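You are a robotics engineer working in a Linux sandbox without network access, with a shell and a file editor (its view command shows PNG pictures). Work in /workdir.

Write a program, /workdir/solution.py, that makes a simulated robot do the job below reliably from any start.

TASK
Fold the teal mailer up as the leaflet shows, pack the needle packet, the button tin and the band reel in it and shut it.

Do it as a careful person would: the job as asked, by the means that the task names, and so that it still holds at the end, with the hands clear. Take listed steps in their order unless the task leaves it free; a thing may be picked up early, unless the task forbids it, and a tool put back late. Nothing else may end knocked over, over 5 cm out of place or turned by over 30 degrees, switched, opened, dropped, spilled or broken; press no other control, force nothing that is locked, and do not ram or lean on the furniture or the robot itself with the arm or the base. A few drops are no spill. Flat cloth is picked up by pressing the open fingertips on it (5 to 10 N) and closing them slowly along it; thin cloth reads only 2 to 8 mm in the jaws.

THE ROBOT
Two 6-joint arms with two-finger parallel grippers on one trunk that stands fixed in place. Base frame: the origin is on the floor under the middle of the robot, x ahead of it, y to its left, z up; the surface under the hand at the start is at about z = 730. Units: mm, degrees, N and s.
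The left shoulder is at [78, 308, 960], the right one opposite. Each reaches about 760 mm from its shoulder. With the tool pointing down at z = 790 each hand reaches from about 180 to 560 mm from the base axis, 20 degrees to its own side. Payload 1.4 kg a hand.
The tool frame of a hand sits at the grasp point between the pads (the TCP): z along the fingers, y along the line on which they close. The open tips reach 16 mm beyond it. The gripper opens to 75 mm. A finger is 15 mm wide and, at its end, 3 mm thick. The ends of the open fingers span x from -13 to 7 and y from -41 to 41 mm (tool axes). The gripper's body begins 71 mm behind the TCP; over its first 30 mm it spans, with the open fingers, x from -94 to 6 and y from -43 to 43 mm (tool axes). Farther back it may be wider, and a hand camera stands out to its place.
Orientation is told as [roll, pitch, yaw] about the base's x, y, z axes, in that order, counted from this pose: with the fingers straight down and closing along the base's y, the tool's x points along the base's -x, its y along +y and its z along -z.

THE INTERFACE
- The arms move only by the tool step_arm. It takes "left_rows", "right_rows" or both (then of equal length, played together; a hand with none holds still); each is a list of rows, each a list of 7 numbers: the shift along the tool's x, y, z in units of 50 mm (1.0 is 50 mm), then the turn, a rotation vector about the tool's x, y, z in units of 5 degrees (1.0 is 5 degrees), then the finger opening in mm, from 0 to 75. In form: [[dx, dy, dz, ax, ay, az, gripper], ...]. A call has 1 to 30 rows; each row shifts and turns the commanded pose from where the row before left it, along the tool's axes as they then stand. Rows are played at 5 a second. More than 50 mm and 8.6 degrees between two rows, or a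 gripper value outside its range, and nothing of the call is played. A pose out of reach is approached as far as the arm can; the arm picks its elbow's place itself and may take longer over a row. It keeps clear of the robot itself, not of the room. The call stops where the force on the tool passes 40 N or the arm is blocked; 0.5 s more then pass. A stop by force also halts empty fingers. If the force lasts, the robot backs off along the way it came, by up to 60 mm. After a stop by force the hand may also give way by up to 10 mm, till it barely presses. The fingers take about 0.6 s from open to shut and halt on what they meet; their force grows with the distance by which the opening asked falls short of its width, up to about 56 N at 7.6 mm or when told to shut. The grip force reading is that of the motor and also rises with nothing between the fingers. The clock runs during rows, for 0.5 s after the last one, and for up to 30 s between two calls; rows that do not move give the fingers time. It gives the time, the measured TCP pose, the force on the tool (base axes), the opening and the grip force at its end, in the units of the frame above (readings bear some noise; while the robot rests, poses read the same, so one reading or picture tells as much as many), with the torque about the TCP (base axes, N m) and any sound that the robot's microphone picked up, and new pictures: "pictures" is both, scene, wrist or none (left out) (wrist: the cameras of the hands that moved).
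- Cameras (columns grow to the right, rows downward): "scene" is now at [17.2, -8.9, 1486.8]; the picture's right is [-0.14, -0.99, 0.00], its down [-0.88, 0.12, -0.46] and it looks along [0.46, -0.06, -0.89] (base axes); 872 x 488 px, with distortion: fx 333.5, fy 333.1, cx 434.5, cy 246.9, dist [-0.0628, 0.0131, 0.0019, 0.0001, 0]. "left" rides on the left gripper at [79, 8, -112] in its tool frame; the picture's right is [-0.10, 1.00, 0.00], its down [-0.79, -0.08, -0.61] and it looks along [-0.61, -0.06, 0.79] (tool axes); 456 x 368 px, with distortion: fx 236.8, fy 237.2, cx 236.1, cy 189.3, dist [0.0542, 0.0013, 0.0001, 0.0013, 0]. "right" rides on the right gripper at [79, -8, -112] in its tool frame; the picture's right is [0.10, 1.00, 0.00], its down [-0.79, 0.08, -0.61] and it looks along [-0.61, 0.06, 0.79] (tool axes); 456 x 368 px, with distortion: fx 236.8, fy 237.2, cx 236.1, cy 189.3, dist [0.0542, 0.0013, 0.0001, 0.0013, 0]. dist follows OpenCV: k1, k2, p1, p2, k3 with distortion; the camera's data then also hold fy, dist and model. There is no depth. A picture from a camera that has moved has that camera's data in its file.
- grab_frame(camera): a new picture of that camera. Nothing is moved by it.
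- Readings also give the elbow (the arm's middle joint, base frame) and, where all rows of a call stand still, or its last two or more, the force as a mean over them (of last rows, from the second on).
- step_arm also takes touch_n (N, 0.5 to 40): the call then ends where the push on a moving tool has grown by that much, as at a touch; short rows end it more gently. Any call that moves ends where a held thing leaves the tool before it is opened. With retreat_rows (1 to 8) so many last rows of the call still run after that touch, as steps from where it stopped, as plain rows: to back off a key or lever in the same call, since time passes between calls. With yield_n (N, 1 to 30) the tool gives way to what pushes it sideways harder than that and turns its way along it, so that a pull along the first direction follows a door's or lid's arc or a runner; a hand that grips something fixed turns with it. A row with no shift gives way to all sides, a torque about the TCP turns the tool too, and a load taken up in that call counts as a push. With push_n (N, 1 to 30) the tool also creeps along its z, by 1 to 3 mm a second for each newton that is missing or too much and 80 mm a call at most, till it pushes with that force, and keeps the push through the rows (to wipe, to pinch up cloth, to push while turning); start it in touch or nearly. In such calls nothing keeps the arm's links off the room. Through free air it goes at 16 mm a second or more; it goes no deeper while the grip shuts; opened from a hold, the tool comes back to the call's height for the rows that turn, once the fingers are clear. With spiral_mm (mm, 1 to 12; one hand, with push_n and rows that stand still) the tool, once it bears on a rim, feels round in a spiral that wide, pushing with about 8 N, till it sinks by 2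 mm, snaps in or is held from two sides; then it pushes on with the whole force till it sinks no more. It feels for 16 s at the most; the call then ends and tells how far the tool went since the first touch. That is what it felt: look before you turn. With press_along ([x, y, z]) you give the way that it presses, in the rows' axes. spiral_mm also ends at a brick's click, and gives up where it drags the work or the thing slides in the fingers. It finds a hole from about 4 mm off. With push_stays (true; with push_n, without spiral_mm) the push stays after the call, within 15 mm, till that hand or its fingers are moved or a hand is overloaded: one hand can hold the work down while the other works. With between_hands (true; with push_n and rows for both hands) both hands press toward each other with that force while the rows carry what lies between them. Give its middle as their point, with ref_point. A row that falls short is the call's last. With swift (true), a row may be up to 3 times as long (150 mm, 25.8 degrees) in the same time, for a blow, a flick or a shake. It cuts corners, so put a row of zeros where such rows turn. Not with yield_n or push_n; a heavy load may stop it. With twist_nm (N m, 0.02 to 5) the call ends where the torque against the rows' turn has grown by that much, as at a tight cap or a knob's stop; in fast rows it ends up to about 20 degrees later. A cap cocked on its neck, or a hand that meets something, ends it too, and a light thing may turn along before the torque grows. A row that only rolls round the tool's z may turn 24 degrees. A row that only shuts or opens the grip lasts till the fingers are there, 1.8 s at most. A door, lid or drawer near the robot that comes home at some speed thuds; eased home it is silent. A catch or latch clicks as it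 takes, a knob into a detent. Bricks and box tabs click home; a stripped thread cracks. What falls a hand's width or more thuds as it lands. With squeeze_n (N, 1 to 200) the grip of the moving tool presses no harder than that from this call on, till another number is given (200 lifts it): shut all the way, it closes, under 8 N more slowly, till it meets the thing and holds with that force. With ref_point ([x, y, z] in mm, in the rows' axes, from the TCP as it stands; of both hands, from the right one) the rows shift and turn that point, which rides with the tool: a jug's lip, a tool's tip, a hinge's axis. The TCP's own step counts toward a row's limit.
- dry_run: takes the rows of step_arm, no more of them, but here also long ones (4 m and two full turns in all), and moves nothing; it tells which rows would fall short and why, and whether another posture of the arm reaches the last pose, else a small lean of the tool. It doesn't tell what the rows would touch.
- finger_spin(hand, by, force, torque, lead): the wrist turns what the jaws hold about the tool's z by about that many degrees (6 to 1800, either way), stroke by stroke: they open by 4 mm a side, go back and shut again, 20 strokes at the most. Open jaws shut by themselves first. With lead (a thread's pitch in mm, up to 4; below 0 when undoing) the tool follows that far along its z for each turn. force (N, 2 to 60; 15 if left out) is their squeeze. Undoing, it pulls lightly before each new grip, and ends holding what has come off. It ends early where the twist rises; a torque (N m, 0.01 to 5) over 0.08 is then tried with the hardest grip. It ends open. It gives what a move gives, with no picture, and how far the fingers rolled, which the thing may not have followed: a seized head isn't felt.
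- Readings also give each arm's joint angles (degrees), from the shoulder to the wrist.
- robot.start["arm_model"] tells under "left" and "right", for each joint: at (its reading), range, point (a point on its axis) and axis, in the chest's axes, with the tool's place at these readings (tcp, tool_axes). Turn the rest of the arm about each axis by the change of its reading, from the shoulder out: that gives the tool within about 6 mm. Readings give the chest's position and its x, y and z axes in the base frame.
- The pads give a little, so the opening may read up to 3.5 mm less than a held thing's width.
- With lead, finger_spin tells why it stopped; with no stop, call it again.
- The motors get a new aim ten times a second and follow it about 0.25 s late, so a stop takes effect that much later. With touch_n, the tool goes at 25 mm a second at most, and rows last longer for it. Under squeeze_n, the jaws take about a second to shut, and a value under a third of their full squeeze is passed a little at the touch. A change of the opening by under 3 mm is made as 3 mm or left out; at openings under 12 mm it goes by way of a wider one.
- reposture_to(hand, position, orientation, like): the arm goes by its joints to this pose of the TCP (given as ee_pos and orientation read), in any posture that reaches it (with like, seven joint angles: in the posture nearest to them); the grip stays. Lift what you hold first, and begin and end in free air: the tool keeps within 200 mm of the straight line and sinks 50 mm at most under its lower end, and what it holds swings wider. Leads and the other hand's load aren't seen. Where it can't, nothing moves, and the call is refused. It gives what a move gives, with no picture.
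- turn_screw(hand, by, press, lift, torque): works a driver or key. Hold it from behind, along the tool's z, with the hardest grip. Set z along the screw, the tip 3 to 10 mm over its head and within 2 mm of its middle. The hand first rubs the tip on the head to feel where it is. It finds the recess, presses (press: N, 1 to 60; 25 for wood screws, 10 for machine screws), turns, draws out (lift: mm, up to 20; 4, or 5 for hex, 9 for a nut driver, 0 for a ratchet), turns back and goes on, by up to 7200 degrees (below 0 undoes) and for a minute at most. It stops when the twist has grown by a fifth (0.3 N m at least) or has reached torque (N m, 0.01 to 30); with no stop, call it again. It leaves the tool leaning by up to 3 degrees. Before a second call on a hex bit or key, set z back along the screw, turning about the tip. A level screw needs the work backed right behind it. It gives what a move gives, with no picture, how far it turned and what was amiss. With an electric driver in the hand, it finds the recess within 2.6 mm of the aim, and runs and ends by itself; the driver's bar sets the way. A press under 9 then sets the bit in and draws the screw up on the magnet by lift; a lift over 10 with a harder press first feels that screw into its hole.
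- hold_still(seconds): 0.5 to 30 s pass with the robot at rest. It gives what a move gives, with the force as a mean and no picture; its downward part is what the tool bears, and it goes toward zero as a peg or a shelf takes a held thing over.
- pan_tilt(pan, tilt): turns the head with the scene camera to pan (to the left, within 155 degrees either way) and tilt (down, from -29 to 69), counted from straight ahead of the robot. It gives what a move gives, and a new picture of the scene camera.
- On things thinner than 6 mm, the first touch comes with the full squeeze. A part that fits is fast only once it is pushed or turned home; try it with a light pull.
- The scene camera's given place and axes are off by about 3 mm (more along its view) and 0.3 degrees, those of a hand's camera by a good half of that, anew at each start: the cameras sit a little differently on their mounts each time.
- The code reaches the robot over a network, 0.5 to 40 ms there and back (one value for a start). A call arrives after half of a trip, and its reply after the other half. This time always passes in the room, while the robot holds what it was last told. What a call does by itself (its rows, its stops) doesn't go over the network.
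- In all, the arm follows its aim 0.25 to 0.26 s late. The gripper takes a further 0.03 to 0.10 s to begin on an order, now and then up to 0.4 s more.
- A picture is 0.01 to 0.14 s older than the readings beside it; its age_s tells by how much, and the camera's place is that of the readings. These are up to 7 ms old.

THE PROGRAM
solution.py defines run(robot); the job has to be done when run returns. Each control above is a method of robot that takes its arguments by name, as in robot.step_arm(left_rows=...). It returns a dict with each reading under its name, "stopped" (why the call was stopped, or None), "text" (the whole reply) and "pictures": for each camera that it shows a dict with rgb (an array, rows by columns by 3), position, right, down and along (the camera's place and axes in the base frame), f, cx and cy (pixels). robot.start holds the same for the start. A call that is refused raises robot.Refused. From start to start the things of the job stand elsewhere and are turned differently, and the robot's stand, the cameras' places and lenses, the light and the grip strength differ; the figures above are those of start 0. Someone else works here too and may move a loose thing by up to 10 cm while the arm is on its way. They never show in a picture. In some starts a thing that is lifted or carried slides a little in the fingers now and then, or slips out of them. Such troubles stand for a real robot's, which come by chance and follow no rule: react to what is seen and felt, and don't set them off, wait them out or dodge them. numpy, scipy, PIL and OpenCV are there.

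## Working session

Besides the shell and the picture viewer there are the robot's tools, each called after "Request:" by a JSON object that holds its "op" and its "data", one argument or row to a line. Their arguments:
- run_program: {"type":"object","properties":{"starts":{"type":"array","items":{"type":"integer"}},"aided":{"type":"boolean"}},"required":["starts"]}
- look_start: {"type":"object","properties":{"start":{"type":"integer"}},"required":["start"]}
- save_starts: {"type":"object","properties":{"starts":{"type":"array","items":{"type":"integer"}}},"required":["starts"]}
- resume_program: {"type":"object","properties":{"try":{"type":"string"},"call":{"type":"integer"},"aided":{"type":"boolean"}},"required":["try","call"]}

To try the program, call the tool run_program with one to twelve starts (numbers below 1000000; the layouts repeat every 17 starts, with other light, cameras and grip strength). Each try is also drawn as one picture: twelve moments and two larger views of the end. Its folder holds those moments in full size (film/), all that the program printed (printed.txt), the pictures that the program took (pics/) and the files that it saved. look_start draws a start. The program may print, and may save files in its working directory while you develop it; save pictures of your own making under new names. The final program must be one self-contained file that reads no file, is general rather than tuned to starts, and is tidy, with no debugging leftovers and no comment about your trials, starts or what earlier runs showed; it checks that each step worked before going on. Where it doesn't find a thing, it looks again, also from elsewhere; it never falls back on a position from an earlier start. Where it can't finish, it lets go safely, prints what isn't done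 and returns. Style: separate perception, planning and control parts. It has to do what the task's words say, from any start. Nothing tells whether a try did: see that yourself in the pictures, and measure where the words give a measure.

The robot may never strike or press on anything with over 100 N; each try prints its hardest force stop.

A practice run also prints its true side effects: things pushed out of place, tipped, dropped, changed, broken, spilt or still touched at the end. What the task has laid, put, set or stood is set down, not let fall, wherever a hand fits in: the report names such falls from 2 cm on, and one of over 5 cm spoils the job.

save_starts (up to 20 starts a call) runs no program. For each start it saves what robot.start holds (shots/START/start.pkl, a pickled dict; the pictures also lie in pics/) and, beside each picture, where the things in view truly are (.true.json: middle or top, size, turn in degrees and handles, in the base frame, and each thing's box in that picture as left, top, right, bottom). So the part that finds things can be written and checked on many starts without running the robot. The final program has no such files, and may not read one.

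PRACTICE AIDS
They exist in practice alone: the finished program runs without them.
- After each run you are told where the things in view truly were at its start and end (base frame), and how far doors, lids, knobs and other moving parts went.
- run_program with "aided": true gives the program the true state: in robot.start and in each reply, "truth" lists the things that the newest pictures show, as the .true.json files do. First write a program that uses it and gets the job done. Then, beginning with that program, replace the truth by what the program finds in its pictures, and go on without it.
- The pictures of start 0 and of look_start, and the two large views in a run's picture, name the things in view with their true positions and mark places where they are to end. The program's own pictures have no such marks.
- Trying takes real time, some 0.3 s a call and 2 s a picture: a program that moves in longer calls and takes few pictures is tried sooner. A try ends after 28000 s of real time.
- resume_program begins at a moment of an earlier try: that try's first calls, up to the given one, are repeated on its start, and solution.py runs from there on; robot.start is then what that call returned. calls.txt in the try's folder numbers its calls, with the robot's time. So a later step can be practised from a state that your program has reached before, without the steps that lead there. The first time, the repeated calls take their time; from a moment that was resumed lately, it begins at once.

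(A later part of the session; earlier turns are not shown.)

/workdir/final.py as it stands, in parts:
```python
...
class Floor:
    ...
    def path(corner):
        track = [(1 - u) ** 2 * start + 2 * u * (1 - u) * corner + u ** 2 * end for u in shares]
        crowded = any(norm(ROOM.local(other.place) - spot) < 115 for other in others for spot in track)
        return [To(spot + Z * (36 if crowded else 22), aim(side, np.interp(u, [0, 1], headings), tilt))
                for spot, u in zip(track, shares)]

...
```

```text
truly, at the end (base frame, mm): wing nut middle [285.0, 466.0, 739.0], turned 16.0 degrees; wing nut middle [285.0, 524.0, 739.0], turned 4.0 degrees; frame riser middle [215.0, 466.0, 737.0], turned 90.0 degrees; heddle block middle [375.0, 565.0, 751.0], turned -84.0 degrees; frame riser middle [215.0, 524.0, 737.0], turned 90.0 degrees; wing nut middle [285.0, 582.0, 739.0], turned -8.0 degrees; wound shuttle middle [460.0, 555.0, 739.0], turned -93.0 degrees; frame riser middle [215.0, 582.0, 737.0], turned 90.0 degrees; heddle block middle [375.0, 630.0, 751.0], turned -96.0 degrees; teal mailer left wall top middle [379.0, 93.0, 795.0], turned to 80.6 degrees (shut 90.0, open 0.0); teal mailer right wall top middle [379.0, -87.0, 795.0], turned to 80.8 degrees (shut 90.0, open 0.0); teal mailer left outer wall middle [379.0, 96.0, 763.0], turned to 89.6 degrees (shut 90.0, open 0.0); teal mailer right outer wall middle [379.0, -91.0, 763.0], turned to 89.6 degrees (shut 90.0, open 0.0); teal mailer left inner wall middle [379.0, 89.0, 765.0], turned to 98.7 degrees (shut 90.0, open 0.0); teal mailer right inner wall middle [379.0, -84.0, 765.0], turned to 98.5 degrees (shut 90.0, open 0.0); teal mailer lid middle [379.0, 3.0, 792.0], turned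 to 91.3 degrees (shut 90.0, open 0.0)
truly, parts that move: teal mailer right inner wall turns from 90 (shut) to 0 (open) degrees: 0 at the start, 0 to 106.7 on the way, 98.5 at the end; teal mailer right wall top turns from 90 (shut) to 0 (open) degrees: 0 at the start, -0.8 to 98.6 on the way, 80.8 at the end; teal mailer right outer wall turns from 90 (shut) to 0 (open) degrees: -0 at the start, -0.8 to 90.4 on the way, 89.6 at the end; teal mailer left outer wall turns from 90 (shut) to 0 (open) degrees: -0 at the start, -3.5 to 90.4 on the way, 89.6 at the end; teal mailer right front ear turns from 90 (shut) to 0 (open) degrees: -0 at the start, -26.1 to 145.6 on the way, 89.5 at the end; teal mailer left wall top turns from 90 (shut) to 0 (open) degrees: 0 at the start, -0.8 to 98 on the way, 80.6 at the end; teal mailer left front ear turns from 90 (shut) to 0 (open) degrees: -0 at the start, -26.1 to 145.7 on the way, 89.5 at the end; teal mailer left back ear turns from 90 (shut) to 0 (open) degrees: 0 at the start, -18.1 to 141.8 on the way, 89.5 at the end
The mailer is folded, packed and shut.

start 33349: the program ran to its end; ended at 1118 s after 599 calls; force stops 0; side effects: none; picture: runs/102_start33349/film.png
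truly, at the start (base frame, mm): teal mailer middle [348.0, -52.0, 731.0], turned -116.0 degrees; needle packet middle [230.0, -369.0, 738.0], turned 148.0 degrees; teal mailer inside top [352.0, -54.0, 733.0], turned -116.0 degrees; button tin middle [272.0, 168.0, 738.0], turned 50.0 degrees; band reel middle [386.0, -450.0, 738.0], turned 95.0 degrees; teal mailer front wall middle [272.0, -15.0, 731.0], turned to 0.0 degrees (shut 90.0, open 0.0); teal mailer left front ear middle [323.0, 87.0, 731.0], turned to -0.0 degrees (shut 90.0, open 0.0); teal mailer left outer wall middle [404.0, 60.0, 731.0], turned to -0.0 degrees (shut 90.0, open 0.0); teal mailer right front ear middle [223.0, -117.0, 731.0], turned to -0.0 degrees (shut 90.0, open 0.0); teal mailer left wall top middle [419.0, 91.0, 731.0], turned to 0.0 degrees (shut 90.0, open 0.0); teal mailer right outer wall middle [293.0, -164.0, 731.0], turned to -0.0 degrees (shut 90.0, open 0.0); teal mailer back wall middle [425.0, -90.0, 731.0], turned to -0.0 degrees (shut 90.0, open 0.0); teal mailer left inner wall middle [434.0, 122.0, 731.0], turned to 0.0 degrees (shut 90.0, open 0.0); teal mailer left back ear middle [474.0, 12.0, 731.0], turned to 0.0 degrees (shut 90.0, open 0.0); teal mailer right wall top middle [278.0, -196.0, 731.0], turned to 0.0 degrees (shut 90.0, open 0.0); teal mailer right inner wall middle [262.0, -226.0, 731.0], turned to 0.0 degrees (shut 90.0, open 0.0)
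truly, at the end (base frame, mm): wing nut middle [335.0, 466.0, 739.0], turned 16.0 degrees; frame riser middle [265.0, 466.0, 737.0], turned 90.0 degrees; wing nut middle [335.0, 524.0, 739.0], turned 4.0 degrees; frame riser middle [265.0, 524.0, 737.0], turned 90.0 degrees; heddle block middle [425.0, 565.0, 751.0], turned -84.0 degrees; wing nut middle [335.0, 582.0, 739.0], turned -8.0 degrees; frame riser middle [265.0, 582.0, 737.0], turned 90.0 degrees; wound shuttle middle [510.0, 555.0, 739.0], turned -93.0 degrees; heddle block middle [425.0, 630.0, 751.0], turned -96.0 degrees; teal mailer right wall top middle [368.0, -89.0, 795.0], turned to 80.2 degrees (shut 90.0, open 0.0); teal mailer left wall top middle [376.0, 91.0, 795.0], turned to 81.6 degrees (shut 90.0, open 0.0); teal mailer right outer wall middle [368.0, -92.0, 763.0], turned to 89.6 degrees (shut 90.0, open 0.0); teal mailer left outer wall middle [377.0, 94.0, 763.0], turned to 89.6 degrees (shut 90.0, open 0.0); teal mailer right inner wall middle [368.0, -85.0, 765.0], turned to 99.0 degrees (shut 90.0, open 0.0); teal mailer left inner wall middle [376.0, 87.0, 765.0], turned to 97.7 degrees (shut 90.0, open 0.0); teal mailer lid middle [372.0, 1.0, 792.0], turned to 91.3 degrees (shut 90.0, open 0.0)
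truly, parts that move: teal mailer front wall turns from 90 (shut) to 0 (open) degrees: 0 at the start, 0 to 149.5 on the way, 89.2 at the end; teal mailer left front ear turns from 90 (shut) to 0 (open) degrees: -0 at the start, -28.8 to 147.4 on the way, 89.5 at the end; teal mailer left outer wall turns from 90 (shut) to 0 (open) degrees: -0 at the start, -0.4 to 90.4 on the way, 89.6 at the end; teal mailer right front ear turns from 90 (shut) to 0 (open) degrees: -0 at the start, -28.8 to 146.3 on the way, 89.5 at the end; teal mailer left wall top turns from 90 (shut) to 0 (open) degrees: 0 at the start, -0.7 to 98.5 on the way, 81.6 at the end; teal mailer right outer wall turns from 90 (shut) to 0 (open) degrees: -0 at the start, -2.3 to 90.4 on the way, 89.6 at the end; teal mailer back wall turns from 90 (shut) to 0 (open) degrees: -0 at the start, -0 to 148 on the way, 91.2 at the end; teal mailer left inner wall turns from 90 (shut) to 0 (open) degrees: 0 at the start, 0 to 110.4 on the way, 97.7 at the end
The mailer is folded, packed and shut.

start 250350: the program ran to its end; ended at 1090 s after 606 calls; force stops 0; side effects: none; picture: runs/102_start250350/film.png
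truly, at the start (base frame, mm): teal mailer middle [282.0, -100.0, 731.0], turned -85.0 degrees; needle packet middle [429.0, -424.0, 738.0], turned 140.0 degrees; teal mailer inside top [286.0, -100.0, 733.0], turned -85.0 degrees; button tin middle [415.0, 138.0, 738.0], turned -82.0 degrees; band reel middle [437.0, -317.0, 738.0], turned -65.0 degrees; teal mailer left outer wall middle [272.0, 24.0, 731.0], turned to -0.0 degrees (shut 90.0, open 0.0); teal mailer left wall top middle [269.0, 59.0, 731.0], turned to 0.0 degrees (shut 90.0, open 0.0); teal mailer right inner wall middle [298.0, -294.0, 731.0], turned to 0.0 degrees (shut 90.0, open 0.0); teal mailer left back ear middle [357.0, 20.0, 731.0], turned to 0.0 degrees (shut 90.0, open 0.0); teal mailer left front ear middle [189.0, 6.0, 731.0], turned to -0.0 degrees (shut 90.0, open 0.0); teal mailer left inner wall middle [266.0, 93.0, 731.0], turned to 0.0 degrees (shut 90.0, open 0.0); teal mailer right wall top middle [296.0, -260.0, 731.0], turned to 0.0 degrees (shut 90.0, open 0.0); teal mailer right outer wall middle [293.0, -225.0, 731.0], turned to -0.0 degrees (shut 90.0, open 0.0); teal mailer right back ear middle [376.0, -207.0, 731.0], turned to 0.0 degrees (shut 90.0, open 0.0); teal mailer back wall middle [368.0, -93.0, 731.0], turned to -0.0 degrees (shut 90.0, open 0.0); teal mailer front wall middle [197.0, -108.0, 731.0], turned to 0.0 degrees (shut 90.0, open 0.0)
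truly, at the end (base frame, mm): wing nut middle [285.0, 466.0, 739.0], turned 16.0 degrees; wing nut middle [285.0, 524.0, 739.0], turned 4.0 degrees; frame riser middle [215.0, 466.0, 737.0], turned 90.0 degrees; heddle block middle [375.0, 565.0, 751.0], turned -84.0 degrees; frame riser middle [215.0, 524.0, 737.0], turned 90.0 degrees; wing nut middle [285.0, 582.0, 739.0], turned -8.0 degrees; wound shuttle middle [460.0, 555.0, 739.0], turned -93.0 degrees; frame riser middle [215.0, 582.0, 737.0], turned 90.0 degrees; heddle block middle [375.0, 630.0, 751.0], turned -96.0 degrees; teal mailer left wall top middle [380.0, 91.0, 795.0], turned to 82.1 degrees (shut 90.0, open 0.0); teal mailer right wall top middle [377.0, -90.0, 795.0], turned to 81.9 degrees (shut 90.0, open 0.0); teal mailer left outer wall middle [380.0, 94.0, 763.0], turned to 89.6 degrees (shut 90.0, open 0.0); teal mailer right outer wall middle [377.0, -93.0, 763.0], turned to 89.6 degrees (shut 90.0, open 0.0); teal mailer left inner wall middle [380.0, 87.0, 764.0], turned to 97.2 degrees (shut 90.0, open 0.0); teal mailer right inner wall middle [377.0, -86.0, 764.0], turned to 97.4 degrees (shut 90.0, open 0.0); teal mailer lid middle [379.0, 0.0, 792.0], turned to 91.3 degrees (shut 90.0, open 0.0)
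truly, parts that move: teal mailer left outer wall turns from 90 (shut) to 0 (open) degrees: -0 at the start, -2.3 to 90.4 on the way, 89.6 at the end; teal mailer left wall top turns from 90 (shut) to 0 (open) degrees: 0 at the start, -0.8 to 98.2 on the way, 82.1 at the end; teal mailer right inner wall turns from 90 (shut) to 0 (open) degrees: 0 at the start, 0 to 105.6 on the way, 97.4 at the end; teal mailer left back ear turns from 90 (shut) to 0 (open) degrees: 0 at the start, -19.2 to 141.9 on the way, 89.5 at the end; teal mailer left front ear turns from 90 (shut) to 0 (open) degrees: -0 at the start, -29.6 to 147.3 on the way, 89.5 at the end; teal mailer left inner wall turns from 90 (shut) to 0 (open) degrees: 0 at the start, 0 to 109.8 on the way, 97.2 at the end; teal mailer right wall top turns from 90 (shut) to 0 (open) degrees: 0 at the start, -0.8 to 98.1 on the way, 81.9 at the end; teal mailer right outer wall turns from 90 (shut) to 0 (open) degrees: -0 at the start, -0.5 to 90.4 on the way, 89.6 at the end
The mailer is folded, packed and shut.

start 777351: the program ran to its end; ended at 1118 s after 603 calls; force stops 0; side effects: none; picture: runs/102_start777351/film.png
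truly, at the start (base frame, mm): teal mailer middle [386.0, -69.0, 731.0], turned -24.0 degrees; needle packet middle [507.0, -400.0, 738.0], turned 28.0 degrees; teal mailer inside top [388.0, -65.0, 733.0], turned -24.0 degrees; button tin middle [268.0, 185.0, 738.0], turned -64.0 degrees; band reel middle [295.0, -276.0, 738.0], turned -68.0 degrees; teal mailer front wall middle [352.0, -147.0, 731.0], turned to 0.0 degrees (shut 90.0, open 0.0); teal mailer left outer wall middle [272.0, -18.0, 731.0], turned to -0.0 degrees (shut 90.0, open 0.0); teal mailer left wall top middle [240.0, -4.0, 731.0], turned to 0.0 degrees (shut 90.0, open 0.0); teal mailer left back ear middle [316.0, 54.0, 731.0], turned to 0.0 degrees (shut 90.0, open 0.0); teal mailer right front ear middle [456.0, -192.0, 731.0], turned to -0.0 degrees (shut 90.0, open 0.0); teal mailer left front ear middle [248.0, -100.0, 731.0], turned to -0.0 degrees (shut 90.0, open 0.0); teal mailer left inner wall middle [209.0, 10.0, 731.0], turned to 0.0 degrees (shut 90.0, open 0.0); teal mailer left lid wing middle [358.0, 129.0, 731.0], turned to 0.0 degrees (shut 90.0, open 0.0); teal mailer back wall middle [421.0, 10.0, 731.0], turned to -0.0 degrees (shut 90.0, open 0.0); teal mailer right outer wall middle [500.0, -119.0, 731.0], turned to -0.0 degrees (shut 90.0, open 0.0); teal mailer right wall top middle [532.0, -133.0, 731.0], turned to 0.0 degrees (shut 90.0, open 0.0)
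truly, at the end (base frame, mm): wing nut middle [285.0, 516.0, 739.0], turned 16.0 degrees; frame riser middle [215.0, 516.0, 737.0], turned 90.0 degrees; wing nut middle [285.0, 574.0, 739.0], turned 4.0 degrees; heddle block middle [375.0, 615.0, 751.0], turned -84.0 degrees; frame riser middle [215.0, 574.0, 737.0], turned 90.0 degrees; wing nut middle [285.0, 632.0, 739.0], turned -8.0 degrees; wound shuttle middle [460.0, 605.0, 739.0], turned -93.0 degrees; teal mailer right wall top middle [376.0, -89.0, 795.0], turned to 83.0 degrees (shut 90.0, open 0.0); teal mailer left wall top middle [377.0, 91.0, 795.0], turned to 80.4 degrees (shut 90.0, open 0.0); heddle block middle [375.0, 680.0, 751.0], turned -96.0 degrees; teal mailer right outer wall middle [376.0, -92.0, 763.0], turned to 89.6 degrees (shut 90.0, open 0.0); teal mailer left outer wall middle [377.0, 95.0, 763.0], turned to 89.6 degrees (shut 90.0, open 0.0); teal mailer right inner wall middle [376.0, -85.0, 764.0], turned to 96.3 degrees (shut 90.0, open 0.0); teal mailer left inner wall middle [377.0, 88.0, 765.0], turned to 98.8 degrees (shut 90.0, open 0.0); teal mailer lid middle [377.0, 1.0, 792.0], turned to 91.3 degrees (shut 90.0, open 0.0)
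truly, parts that move: teal mailer front wall turns from 90 (shut) to 0 (open) degrees: 0 at the start, 0 to 150.2 on the way, 89.2 at the end; teal mailer left outer wall turns from 90 (shut) to 0 (open) degrees: -0 at the start, -3.4 to 90.4 on the way, 89.6 at the end; teal mailer left wall top turns from 90 (shut) to 0 (open) degrees: 0 at the start, -0.7 to 98.1 on the way, 80.4 at the end; teal mailer left back ear turns from 90 (shut) to 0 (open) degrees: 0 at the start, -27.5 to 141 on the way, 89.5 at the end; teal mailer right front ear turns from 90 (shut) to 0 (open) degrees: -0 at the start, -30.9 to 149.2 on the way, 89.5 at the end; teal mailer left front ear turns from 90 (shut) to 0 (open) degrees: -0 at the start, -30.9 to 144.4 on the way, 89.5 at the end; teal mailer left inner wall turns from 90 (shut) to 0 (open) degrees: 0 at the start, 0 to 109.5 on the way, 98.8 at the end; teal mailer left lid wing turns from 90 (shut) to 0 (open) degrees: 0 at the start, -0.1 to 147.7 on the way, 89.1 at the end
The mailer is folded, packed and shut.
```

```bash
cd /workdir && cmp solution.py dev/solution_102.py && echo same && wc -l solution.py && ls runs | grep '^102' && ls runs/102_start344 && cat runs/102_start344/printed.txt | head -50
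```

```text
same
2472 solution.py
102_start250350
102_start33349
102_start340
102_start341
102_start342
102_start343
102_start344
102_start512346
102_start70345
102_start777351
102_start8347
102_start901348
calls.txt
film
film.png
pics
printed.txt
solution.py
stopped in row 2 (right hand): the held thing left the tool; the commanded pose is now the measured one; trying again
the packet is no longer where it was; trying again
The mailer is folded, packed and shut.
```

```bash
cd /workdir && ls runs/102_start344/pics | grep png | wc -l && ls runs/102_start344/pics | grep scene.png | tr '\n' ' ' && echo && wc -l runs/102_start344/calls.txt && cut -c1-170 runs/102_start344/calls.txt | grep -n -i -E "reposture|left the tool|stopped" | head -40; ls dev | head -100
```

```text
182
000_scene.png 005_scene.png 006_scene.png 007_scene.png 008_scene.png 057_scene.png 060_scene.png 062_scene.png 063_scene.png 065_scene.png 070_scene.png 072_scene.png 077_scene.png 079_scene.png 084_scene.png 086_scene.png 087_scene.png 088_scene.png 124_scene.png 125_scene.png 128_scene.png 131_scene.png 139_scene.png 144_scene.png 151_scene.png 171_scene.png 172_scene.png 175_scene.png 180_scene.png 190_scene.png 200_scene.png 203_scene.png 225_scene.png 227_scene.png 231_scene.png 236_scene.png 255_scene.png 259_scene.png 263_scene.png 267_scene.png 286_scene.png 290_scene.png 294_scene.png 299_scene.png 304_scene.png 308_scene.png 325_scene.png 329_scene.png 333_scene.png 337_scene.png 354_scene.png 358_scene.png 362_scene.png 367_scene.png 372_scene.png 376_scene.png 382_scene.png 401_scene.png 405_scene.png 409_scene.png 414_scene.png 419_scene.png 423_scene.png 429_scene.png 452_scene.png 456_scene.png 460_scene.png 478_scene.png 482_scene.png 483_scene.png 487_scene.png 496_scene.png 497_scene.png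 506_scene.png 513_scene.png 514_scene.png 523_scene.png 530_scene.png 531_scene.png 540_scene.png 547_scene.png 548_scene.png 550_scene.png 554_scene.png 558_scene.png 560_scene.png 564_scene.png 575_scene.png 579_scene.png 583_scene.png 587_scene.png 604_scene.png 608_scene.png 612_scene.png 616_scene.png 634_scene.png 638_scene.png 642_scene.png 651_scene.png 656_scene.png 669_scene.png 675_scene.png 
644 runs/102_start344/calls.txt
2:2 4.3 s reposture_to
3:3 5.1 s reposture_to
365:365 705.1 s reposture_to
366:366 705.8 s reposture_to
415:415 780.4 s reposture_to
416:416 781.1 s reposture_to
442:442 836.8 s reposture_to
443:443 837.6 s reposture_to
459:459 864.4 s reposture_to
460:460 865.1 s reposture_to
__pycache__
bot2.py
box.py
brief.py
build.py
cal1.py
cal2.py
cal3.py
calposes.py
cals.py
cam.py
cmpteal.py
coll.py
discs.py
ed.py
ex.py
final_090.py
final_100.py
fit0.py
fit1.py
harness.py
items.py
itm.py
lib.py
mk.sh
moved.py
outl.py
ov.py
pics.py
reachall.py
reachmap.py
rp.py
scan.py
scan2.py
sheet.py
show.py
sight.py
sight2.py
sight3.py
slides.py
solution_090.py
solution_092.py
solution_101.py
solution_102.py
stray.py
stub.py
stub2.py
t1.py
t2.py
t3.py
t4.py
t5.py
t6.py
tealstat.py
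top.py
```

```bash
cd /workdir && sed -n 255,470p runs/102_start344/calls.txt | cut -c1-150; grep -n "^def \|^class \|    def " solution.py | sed -n 1,260p
```

```text
255 516.6 s grab_frame
256 516.7 s grab_frame
257 519.3 s step_arm
258 519.4 s grab_frame
259 519.4 s grab_frame
260 519.5 s grab_frame
261 523.7 s step_arm
262 523.8 s grab_frame
263 525.6 s step_arm
264 526.6 s step_arm
265 527.7 s step_arm
266 529.4 s step_arm
267 529.5 s grab_frame
268 531.3 s step_arm
269 533.7 s step_arm
270 536.2 s step_arm
271 539.0 s step_arm
272 539.0 s grab_frame
273 540.8 s step_arm
274 542.0 s step_arm
275 543.9 s step_arm
276 543.9 s grab_frame
277 549.6 s step_arm
278 551.7 s step_arm
279 552.7 s step_arm
280 553.6 s step_arm
281 554.5 s step_arm
282 555.5 s step_arm
283 556.4 s step_arm
284 557.4 s step_arm
285 558.3 s step_arm
286 559.2 s step_arm
287 567.8 s hold_still
288 570.3 s step_arm
289 572.0 s step_arm
290 574.6 s step_arm
291 580.4 s step_arm
292 580.4 s grab_frame
293 580.5 s grab_frame
294 580.5 s grab_frame
295 583.1 s step_arm
296 583.2 s grab_frame
297 583.2 s grab_frame
298 583.3 s grab_frame
299 587.6 s step_arm
300 587.6 s grab_frame
301 589.5 s step_arm
302 590.8 s step_arm
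303 592.8 s step_arm
304 592.8 s grab_frame
305 598.5 s step_arm
306 600.6 s step_arm
307 601.5 s step_arm
308 602.5 s step_arm
309 603.4 s step_arm
310 604.3 s step_arm
311 605.3 s step_arm
312 606.2 s step_arm
313 607.2 s step_arm
314 608.1 s step_arm
315 616.6 s hold_still
316 619.2 s step_arm
317 620.9 s step_arm
318 623.5 s step_arm
319 629.2 s step_arm
320 629.2 s grab_frame
321 629.3 s grab_frame
322 629.4 s grab_frame
323 632.0 s step_arm
324 632.0 s grab_frame
325 632.1 s grab_frame
326 632.2 s grab_frame
327 639.8 s step_arm
328 639.8 s grab_frame
329 641.7 s step_arm
330 642.6 s step_arm
331 643.7 s step_arm
332 645.5 s step_arm
333 645.5 s grab_frame
334 647.4 s step_arm
335 649.5 s step_arm
336 652.1 s step_arm
337 654.4 s step_arm
338 654.4 s grab_frame
339 656.3 s step_arm
340 657.8 s step_arm
341 660.0 s step_arm
342 660.0 s grab_frame
343 663.5 s step_arm
344 664.6 s step_arm
345 667.1 s step_arm
346 668.7 s step_arm
347 671.2 s step_arm
348 671.3 s grab_frame
349 673.5 s step_arm
350 674.5 s step_arm
351 676.0 s step_arm
352 677.4 s step_arm
353 678.6 s step_arm
354 679.5 s step_arm
355 681.0 s step_arm
356 683.4 s step_arm
357 686.4 s step_arm
358 688.1 s step_arm
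359 690.0 s step_arm
360 691.8 s step_arm
361 693.9 s step_arm
362 695.9 s step_arm
363 698.4 s step_arm
364 704.4 s step_arm
365 705.1 s reposture_to
366 705.8 s reposture_to
367 705.9 s grab_frame
368 706.0 s grab_frame
369 706.0 s grab_frame
370 712.2 s step_arm
371 712.2 s grab_frame
372 712.3 s grab_frame
373 712.4 s grab_frame
374 720.1 s step_arm
375 720.1 s grab_frame
376 722.0 s step_arm
377 722.9 s step_arm
378 723.9 s step_arm
379 725.6 s step_arm
380 725.6 s grab_frame
381 727.5 s step_arm
382 729.6 s step_arm
383 732.2 s step_arm
384 734.1 s step_arm
385 734.1 s grab_frame
386 736.0 s step_arm
387 737.3 s step_arm
388 739.3 s step_arm
389 739.3 s grab_frame
390 742.8 s step_arm
391 743.9 s step_arm
392 746.5 s step_arm
393 748.0 s step_arm
394 750.5 s step_arm
395 750.6 s grab_frame
396 752.8 s step_arm
397 753.8 s step_arm
398 755.3 s step_arm
399 756.6 s step_arm
400 757.8 s step_arm
401 758.7 s step_arm
402 759.6 s step_arm
403 761.2 s step_arm
404 764.1 s step_arm
405 765.3 s step_arm
406 766.3 s step_arm
407 767.5 s step_arm
408 768.7 s step_arm
409 769.3 s step_arm
410 771.4 s step_arm
411 772.8 s step_arm
412 774.3 s step_arm
413 775.9 s step_arm
414 779.7 s step_arm
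415 780.4 s reposture_to
416 781.1 s reposture_to
417 784.5 s step_arm
418 784.5 s grab_frame
419 784.6 s grab_frame
420 784.6 s grab_frame
421 791.6 s step_arm
422 791.6 s grab_frame
423 793.5 s step_arm
424 794.6 s step_arm
425 796.6 s step_arm
426 796.6 s grab_frame
427 802.7 s step_arm
428 804.2 s step_arm
429 806.0 s step_arm
430 810.4 s step_arm
431 811.6 s step_arm
432 813.7 s step_arm
433 815.6 s step_arm
434 817.4 s step_arm
435 819.6 s step_arm
436 821.6 s step_arm
437 823.3 s step_arm
438 825.7 s step_arm
439 827.4 s step_arm
440 830.1 s step_arm
441 836.1 s step_arm
442 836.8 s reposture_to
443 837.6 s reposture_to
444 837.6 s grab_frame
445 837.7 s grab_frame
446 837.7 s grab_frame
447 845.7 s step_arm
448 845.8 s grab_frame
449 845.9 s grab_frame
450 851.5 s step_arm
451 852.9 s step_arm
452 852.9 s grab_frame
453 853.1 s grab_frame
454 854.9 s step_arm
455 856.0 s step_arm
456 856.7 s step_arm
457 858.2 s step_arm
458 863.6 s step_arm
459 864.4 s reposture_to
460 865.1 s reposture_to
461 865.9 s step_arm
462 865.9 s grab_frame
463 866.0 s grab_frame
464 871.7 s step_arm
465 873.0 s step_arm
466 873.1 s grab_frame
467 875.0 s step_arm
468 877.9 s step_arm
469 878.9 s step_arm
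470 879.7 s step_arm
27:class Failed(Exception):
31:def rot(vector):
36:def rot_vector(matrix):
44:def norm(vector):
48:def unit(vector):
52:def wrap(angle, period=360.0):
56:def at(side, x, y, z):
64:def aim(side, heading, tilt, roll=0.0, lean=0.0):
73:def _panels():
75:    def both(half):
103:def part(side, name):
113:def panel_frames(folds):
127:def on(folds, name, x, y, out=0.0):
133:class Mailer:
138:    def __init__(self, **values):
146:    def __getitem__(self, name):
149:    def but(self, changes=None, **more):
152:    def world(self, points):
155:    def local(self, points):
168:class Chain:
171:    def __init__(self, start, side):
183:    def links(self, q):
194:    def pose(self, q):
197:    def solve(self, p, R, seed=None):
213:    def margin(self, q):
217:    def gravity(self, q):
228:    def spheres(self, q, opening):
257:def teal_map(rgb):
271:class View:
274:    def __init__(self, picture, position, axes):
287:    def in_camera(self, points):
290:    def pixels(self, in_camera):
294:    def project(self, points):
297:    def on_plane(self, pixel, height):
301:    def hide(self, centres, radii):
309:    def hide_gripper(self, p, R, opening):
315:    def hide_hull(self, corners):
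320:    def from_above(self, image, height, grid):
326:def told_pose(picture):
332:def _outline_pieces(length=6.0):
353:def panels_in_camera(view, mailer):
360:def place_pieces(frames, flat):
364:def unhidden(frames, points):
377:def clip_near(polygon, near=25.0):
387:def draw_mailer(view, mailer, zoom=3):
393:    def fill(polygon, value):
415:class Edges:
418:    def __init__(self, view, mailer, reach):
430:        def profiles(image, count, blur=0.0):
456:    def share(self):
464:    def misses(self, mailer):
470:def agreement(views, mailer, names=PANEL_NAMES, slits=True):
483:def fit_mailer(views, mailer, spread, reaches=(8, 4, 2.5, 2.5)):
489:    def with_values(v):
509:def table_grid(cell):
513:def search_mailer(view, mailer, turns, distance, cell=5.0):
529:def likeness(views, mailer):
539:def locate_mailer(views, mailer, creases, scans):
547:    def fitted(guess):
560:def angles(name, low, high):
565:def wall_angles(wall):
571:def flap_folds(side, outer, top, inner):
578:def flap_angles(side):
585:def lid_angles(low, high):
598:class Thing(collections.namedtuple("Thing", "kind place yaw")):
602:    def radius(self):
606:    def width(self):
609:    def extent(self, direction):
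613:def grid_around(centre, reach, cell):
617:def outline_score(image, clear, cell, points, normals, step):
619:    def shifted(layer, by):
629:def peak_middle(score, grid, cell):
637:def colours_from_above(view, grid):
648:def yellowness(rgb):
652:def find_discs(view, grid):
679:def find_packet(view, grid):
695:        def fit(yaw):
709:def packet_outline(yaw, foot):
721:def leaflet_foot(view, blank):
730:class ArmErrors:
742:    def __init__(self, chain, values=MEAN):
747:    def bend(self, q):
750:    def tool_pose(self, q):
754:    def spheres(self, q, opening):
758:    def joints_for(self, p, R, seed=None):
769:class Calibration:
776:    def __init__(self, chains, values=MEAN):
780:    def camera_pose(self, shot):
787:    def refined(self, sightings, blanks):
795:        def unpack(x):
800:        def misfit(x):
816:def sight_blank(view, blank):
842:class Arm:
845:    def __init__(self, start, side):
852:    def read(self, reply):
859:    def restart(self):
865:    def give(self):
870:    def joints(self):
873:    def finger(self, finger, opening=None):
877:    def reach(self, p, R, seed=None):
879:        def miss(joints):
892:    def leverage(self, q, lever):
897:    def row(self, q, opening, force, lever):
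914:class Rig:
917:    def __init__(self, robot):
924:    def calibrate(self, calibration):
929:    def anchor(self, *sides):
939:    def turn_head(self, pan):
942:    def view(self, camera=HEAD):
962:    def tip(self, side, finger=0, goal=False, frame=None):
968:    def push(self, side, finger=0):
976:    def steps(self, side, path, finger, frame, step, by_joints):
1003:    def move(self, paths, fingers=None, frame=None, step=20.0, by_joints=False, trim=None, **options):
1020:    def play(self, plan, trims, options, tries=3):
1040:    def check_pinches(self):
1045:    def after_stop(self, reason, plan, options, first, tries):
1062:    def go(self, side, *path, finger=0, **options):
1065:    def fly(self, side, *path, **options):
1069:    def wait(self, seconds):
1072:    def take(self, reply):
1085:def work_pose(work):
1089:def well_placed(mailer, work):
1094:def astray(mailer):
1099:def in_room(mailer, way):
1104:def home(side):
1108:def radial(side, point):
1114:def body_clearance(centres, radii):
1122:def leaflet_clearance(centres, radii, foot):
1126:def mailer_clearance(centres, radii, mailer):
1140:def risk(rig, side, path):
1149:def route(rig, side, way):
1151:    def detours(end):
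1162:def posture(rig, side, way, clearance=10):
1170:def survey_poses(rig, side, foot, count, seed):
1174:    def free(q, height):
1179:    def direct(a, b):
1200:def search_poses(mailer):
1208:def between(a, b, share):
1214:def apart(a, b):
1219:def front_hold(side, tilt, back_off=0.0):
1224:def plan_fetch(rig, goal):
1226:    def clearance(option):
1245:def plan_drag(rig, goal, foot):
1262:    def merit(pair):
1272:class Floor:
1277:    def __init__(self, polygons):
1284:    def cells(self, points):
1287:    def room(self, point):
1291:def swept(mailer, goal):
1301:def grasp_headings(thing, side):
1313:def grip_height(axes):
1318:def can_handle(rig, side, place, axes, others, margin=10):
1331:def plan_grasp(rig, thing, others, tilts=(10, 20, -10, 33, -22, 45), sides=SIDES):
1344:def in_the_way(thing):
1351:def fingers_fit(thing):
1358:def plan_packing(rig, thing, others, free_slots):
1374:def plan_parking(rig, side, thing, tilt, others, floor):
1388:def plan_pull(rig, thing, others):
1401:def plan_carry(rig, side, places, headings, tilt, others):
1405:    def path(corner):
1417:def look(rig, *creases, cameras=(HEAD,)):
1433:def expect(rig, changes):
1437:def require(condition, trouble):
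1442:def lower_finger(axes):
1446:def go_home(rig, *sides):
1451:def approach(rig, side, way, *creases, finger=0):
1461:def press_down(rig, side, spot, axes, opening, force):
1467:def lift_off(rig, side, height=50):
1471:def shut_on_card(rig, side):
1477:def let_go_of_card(rig, side, opening, way_out):
1484:def drag(rig, goal, plan):
1503:def lid_track(side, angle):
1512:def swing_lid(rig, side, *stations):
1516:def work_under_edge(rig, side, edge):
1520:    def axes(tilt, pitch, yaw):
1536:def start_back_wall(rig, side):
1550:def press_wall_over(rig, side, wall, x, finger, until):
1555:    def way(angle, force):
1568:def finish_back_wall(rig, side, until):
1585:    def behind(angle, out=4, x=-20):
1588:    def sweep(force, *stations, **options):
1603:def take_by_tuck(rig, side):
1605:    def hold(back):
1608:    def before():
1620:def slide_held(rig, side, goal, lift):
1628:def front_axes(side, tilt):
1632:def raise_front_wall(rig, side, goal, until):
1636:    def sweep(x, force, *stations, **options):
1690:def stand_by(rig, *sides):
1697:def inspect(rig, *creases):
1699:    def strayed():
1712:def fetch_back(rig):
1723:def hold_front_wall(rig, side, work, tilt=32):
1741:def hold_lid(rig, side, back, x=48, y=192, tilt=60):
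1743:    def way(angle):
1746:    def before():
1763:def fold_ear(rig, side, wall, until):
1767:    def way(angle, force=0.0):
1786:def flap_axes(side, roll):
1791:def flap_way(side, roll):
1800:def get_under_flap(rig, side):
1805:    def tipped(share):
1819:def catch_flap(rig, side):
1823:    def way(angle, force):
1834:def roll_flap(rig, side):
1858:def latch_flap(rig, side):
1860:    def way(opening, height, force=0):
1877:def tuck_grip(rig, side, angle):
1882:def hold_tuck(rig, side, force):
1886:    def before():
1900:def fold_tuck(rig, side, until):
1902:    def way(angle, force):
1921:def fold_wing(rig, side, until):
1925:    def way(angle, force=0.0):
1948:def astride(rig, side, lid, tuck, reaches, tilt, lift=0.0):
1958:def crease_lid(rig, side, until):
1963:    def way(lid, lift=0.0):
1979:def rear_finger(side):
1983:def on_lid(rig, side, lid, turn, opening, force):
1989:def tuck_in(rig, side):
1996:    def way(lid, fold, slack, lift=0.0):
2019:def shut_lid(rig, side):
2034:def seek(rig, kind, near, reach, cameras):
2045:def pick_up(rig, thing, side, heading, tilt):
2065:def check_grip(rig, side, thing):
2069:def carry(rig, side, thing, place, headings, tilt, others):
2077:def set_down(rig, side):
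2086:def gate(side):
2091:def put_back(rig, side):
2099:def park(rig, thing, others, floor):
2111:def pull_nearer(rig, thing, others):
2125:def on_floor(axes, lean, x, y):
2130:def pack(rig, thing, others, plan):
2155:def take_out(rig, thing):
2174:class Job:
2177:    def __init__(self, rig):
2183:    def stages(self):
2196:    def find_blank(self):
2208:    def survey(self):
2213:    def calibrate(self, count):
2232:    def find_things(self):
2238:        def note(view):
2255:    def clear_floor(self, polygons):
2265:    def place_blank(self):
2288:    def first_place(self):
2291:    def back_wall(self):
2303:    def front_wall(self):
2311:    def put_box_in_place(self, work):
2324:    def fold_till(self, done, creases, hold, fold, strengths, work):
2339:    def ear(self, side, wall):
2347:    def side_wall(self, side):
2357:    def take_stock(self):
2377:    def pack(self):
2394:    def tuck(self):
2399:    def wing(self, side):
2405:    def shut(self):
2420:def get_clear(rig):
2442:def withdraw(rig, tries=4):
2452:def attempt(rig, stage, tries=6):
2463:def run(robot):
```

```bash
cd /workdir && cat > /tmp/mont102.py <<'EOF'
import glob, json, os, numpy as np, cv2
def crop(p, pt=(382,0,770), half=80, size=320):
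    j=json.load(open(p[:-4]+'.json'))
    d=np.array(pt,float)-np.array(j['position'])
    x=d@np.array(j['right'])/(d@np.array(j['along'])); y=d@np.array(j['down'])/(d@np.array(j['along']))
    f=j.get('f',j.get('fx'))
    u=int(j['cx']+f*x); v=int(j['cy']+f*y)
    im=cv2.imread(p)
    im=cv2.copyMakeBorder(im,half,half,half,half,cv2.BORDER_CONSTANT)
    c=im[v:v+2*half,u:u+2*half]
    return cv2.resize(c,(size,size),interpolation=cv2.INTER_CUBIC)
runs=sorted(glob.glob('runs/102_start*'))
for name,idx in (('packed',-10),('end',-1)):
    tiles=[]
    for r in runs:
        ps=sorted(glob.glob(r+'/pics/*_scene.png'))
        t=crop(ps[idx],half=62,size=372)
        cv2.putText(t,r.split('start')[1]+' '+os.path.basename(ps[idx])[:3],(5,20),cv2.FONT_HERSHEY_SIMPLEX,0.6,(0,0,255),2)
        tiles.append(t)
    rows=[np.hstack(tiles[i:i+4]) for i in range(0,12,4)]
    cv2.imwrite(f'/tmp/m102_{name}.png',np.vstack(rows))
EOF
python3 /tmp/mont102.py && ls -la /tmp/m102_*
```

```text
-rw-r--r-- 1 agent agent 1675952 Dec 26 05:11 /tmp/m102_end.png
-rw-r--r-- 1 agent agent 1746567 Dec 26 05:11 /tmp/m102_packed.png
```

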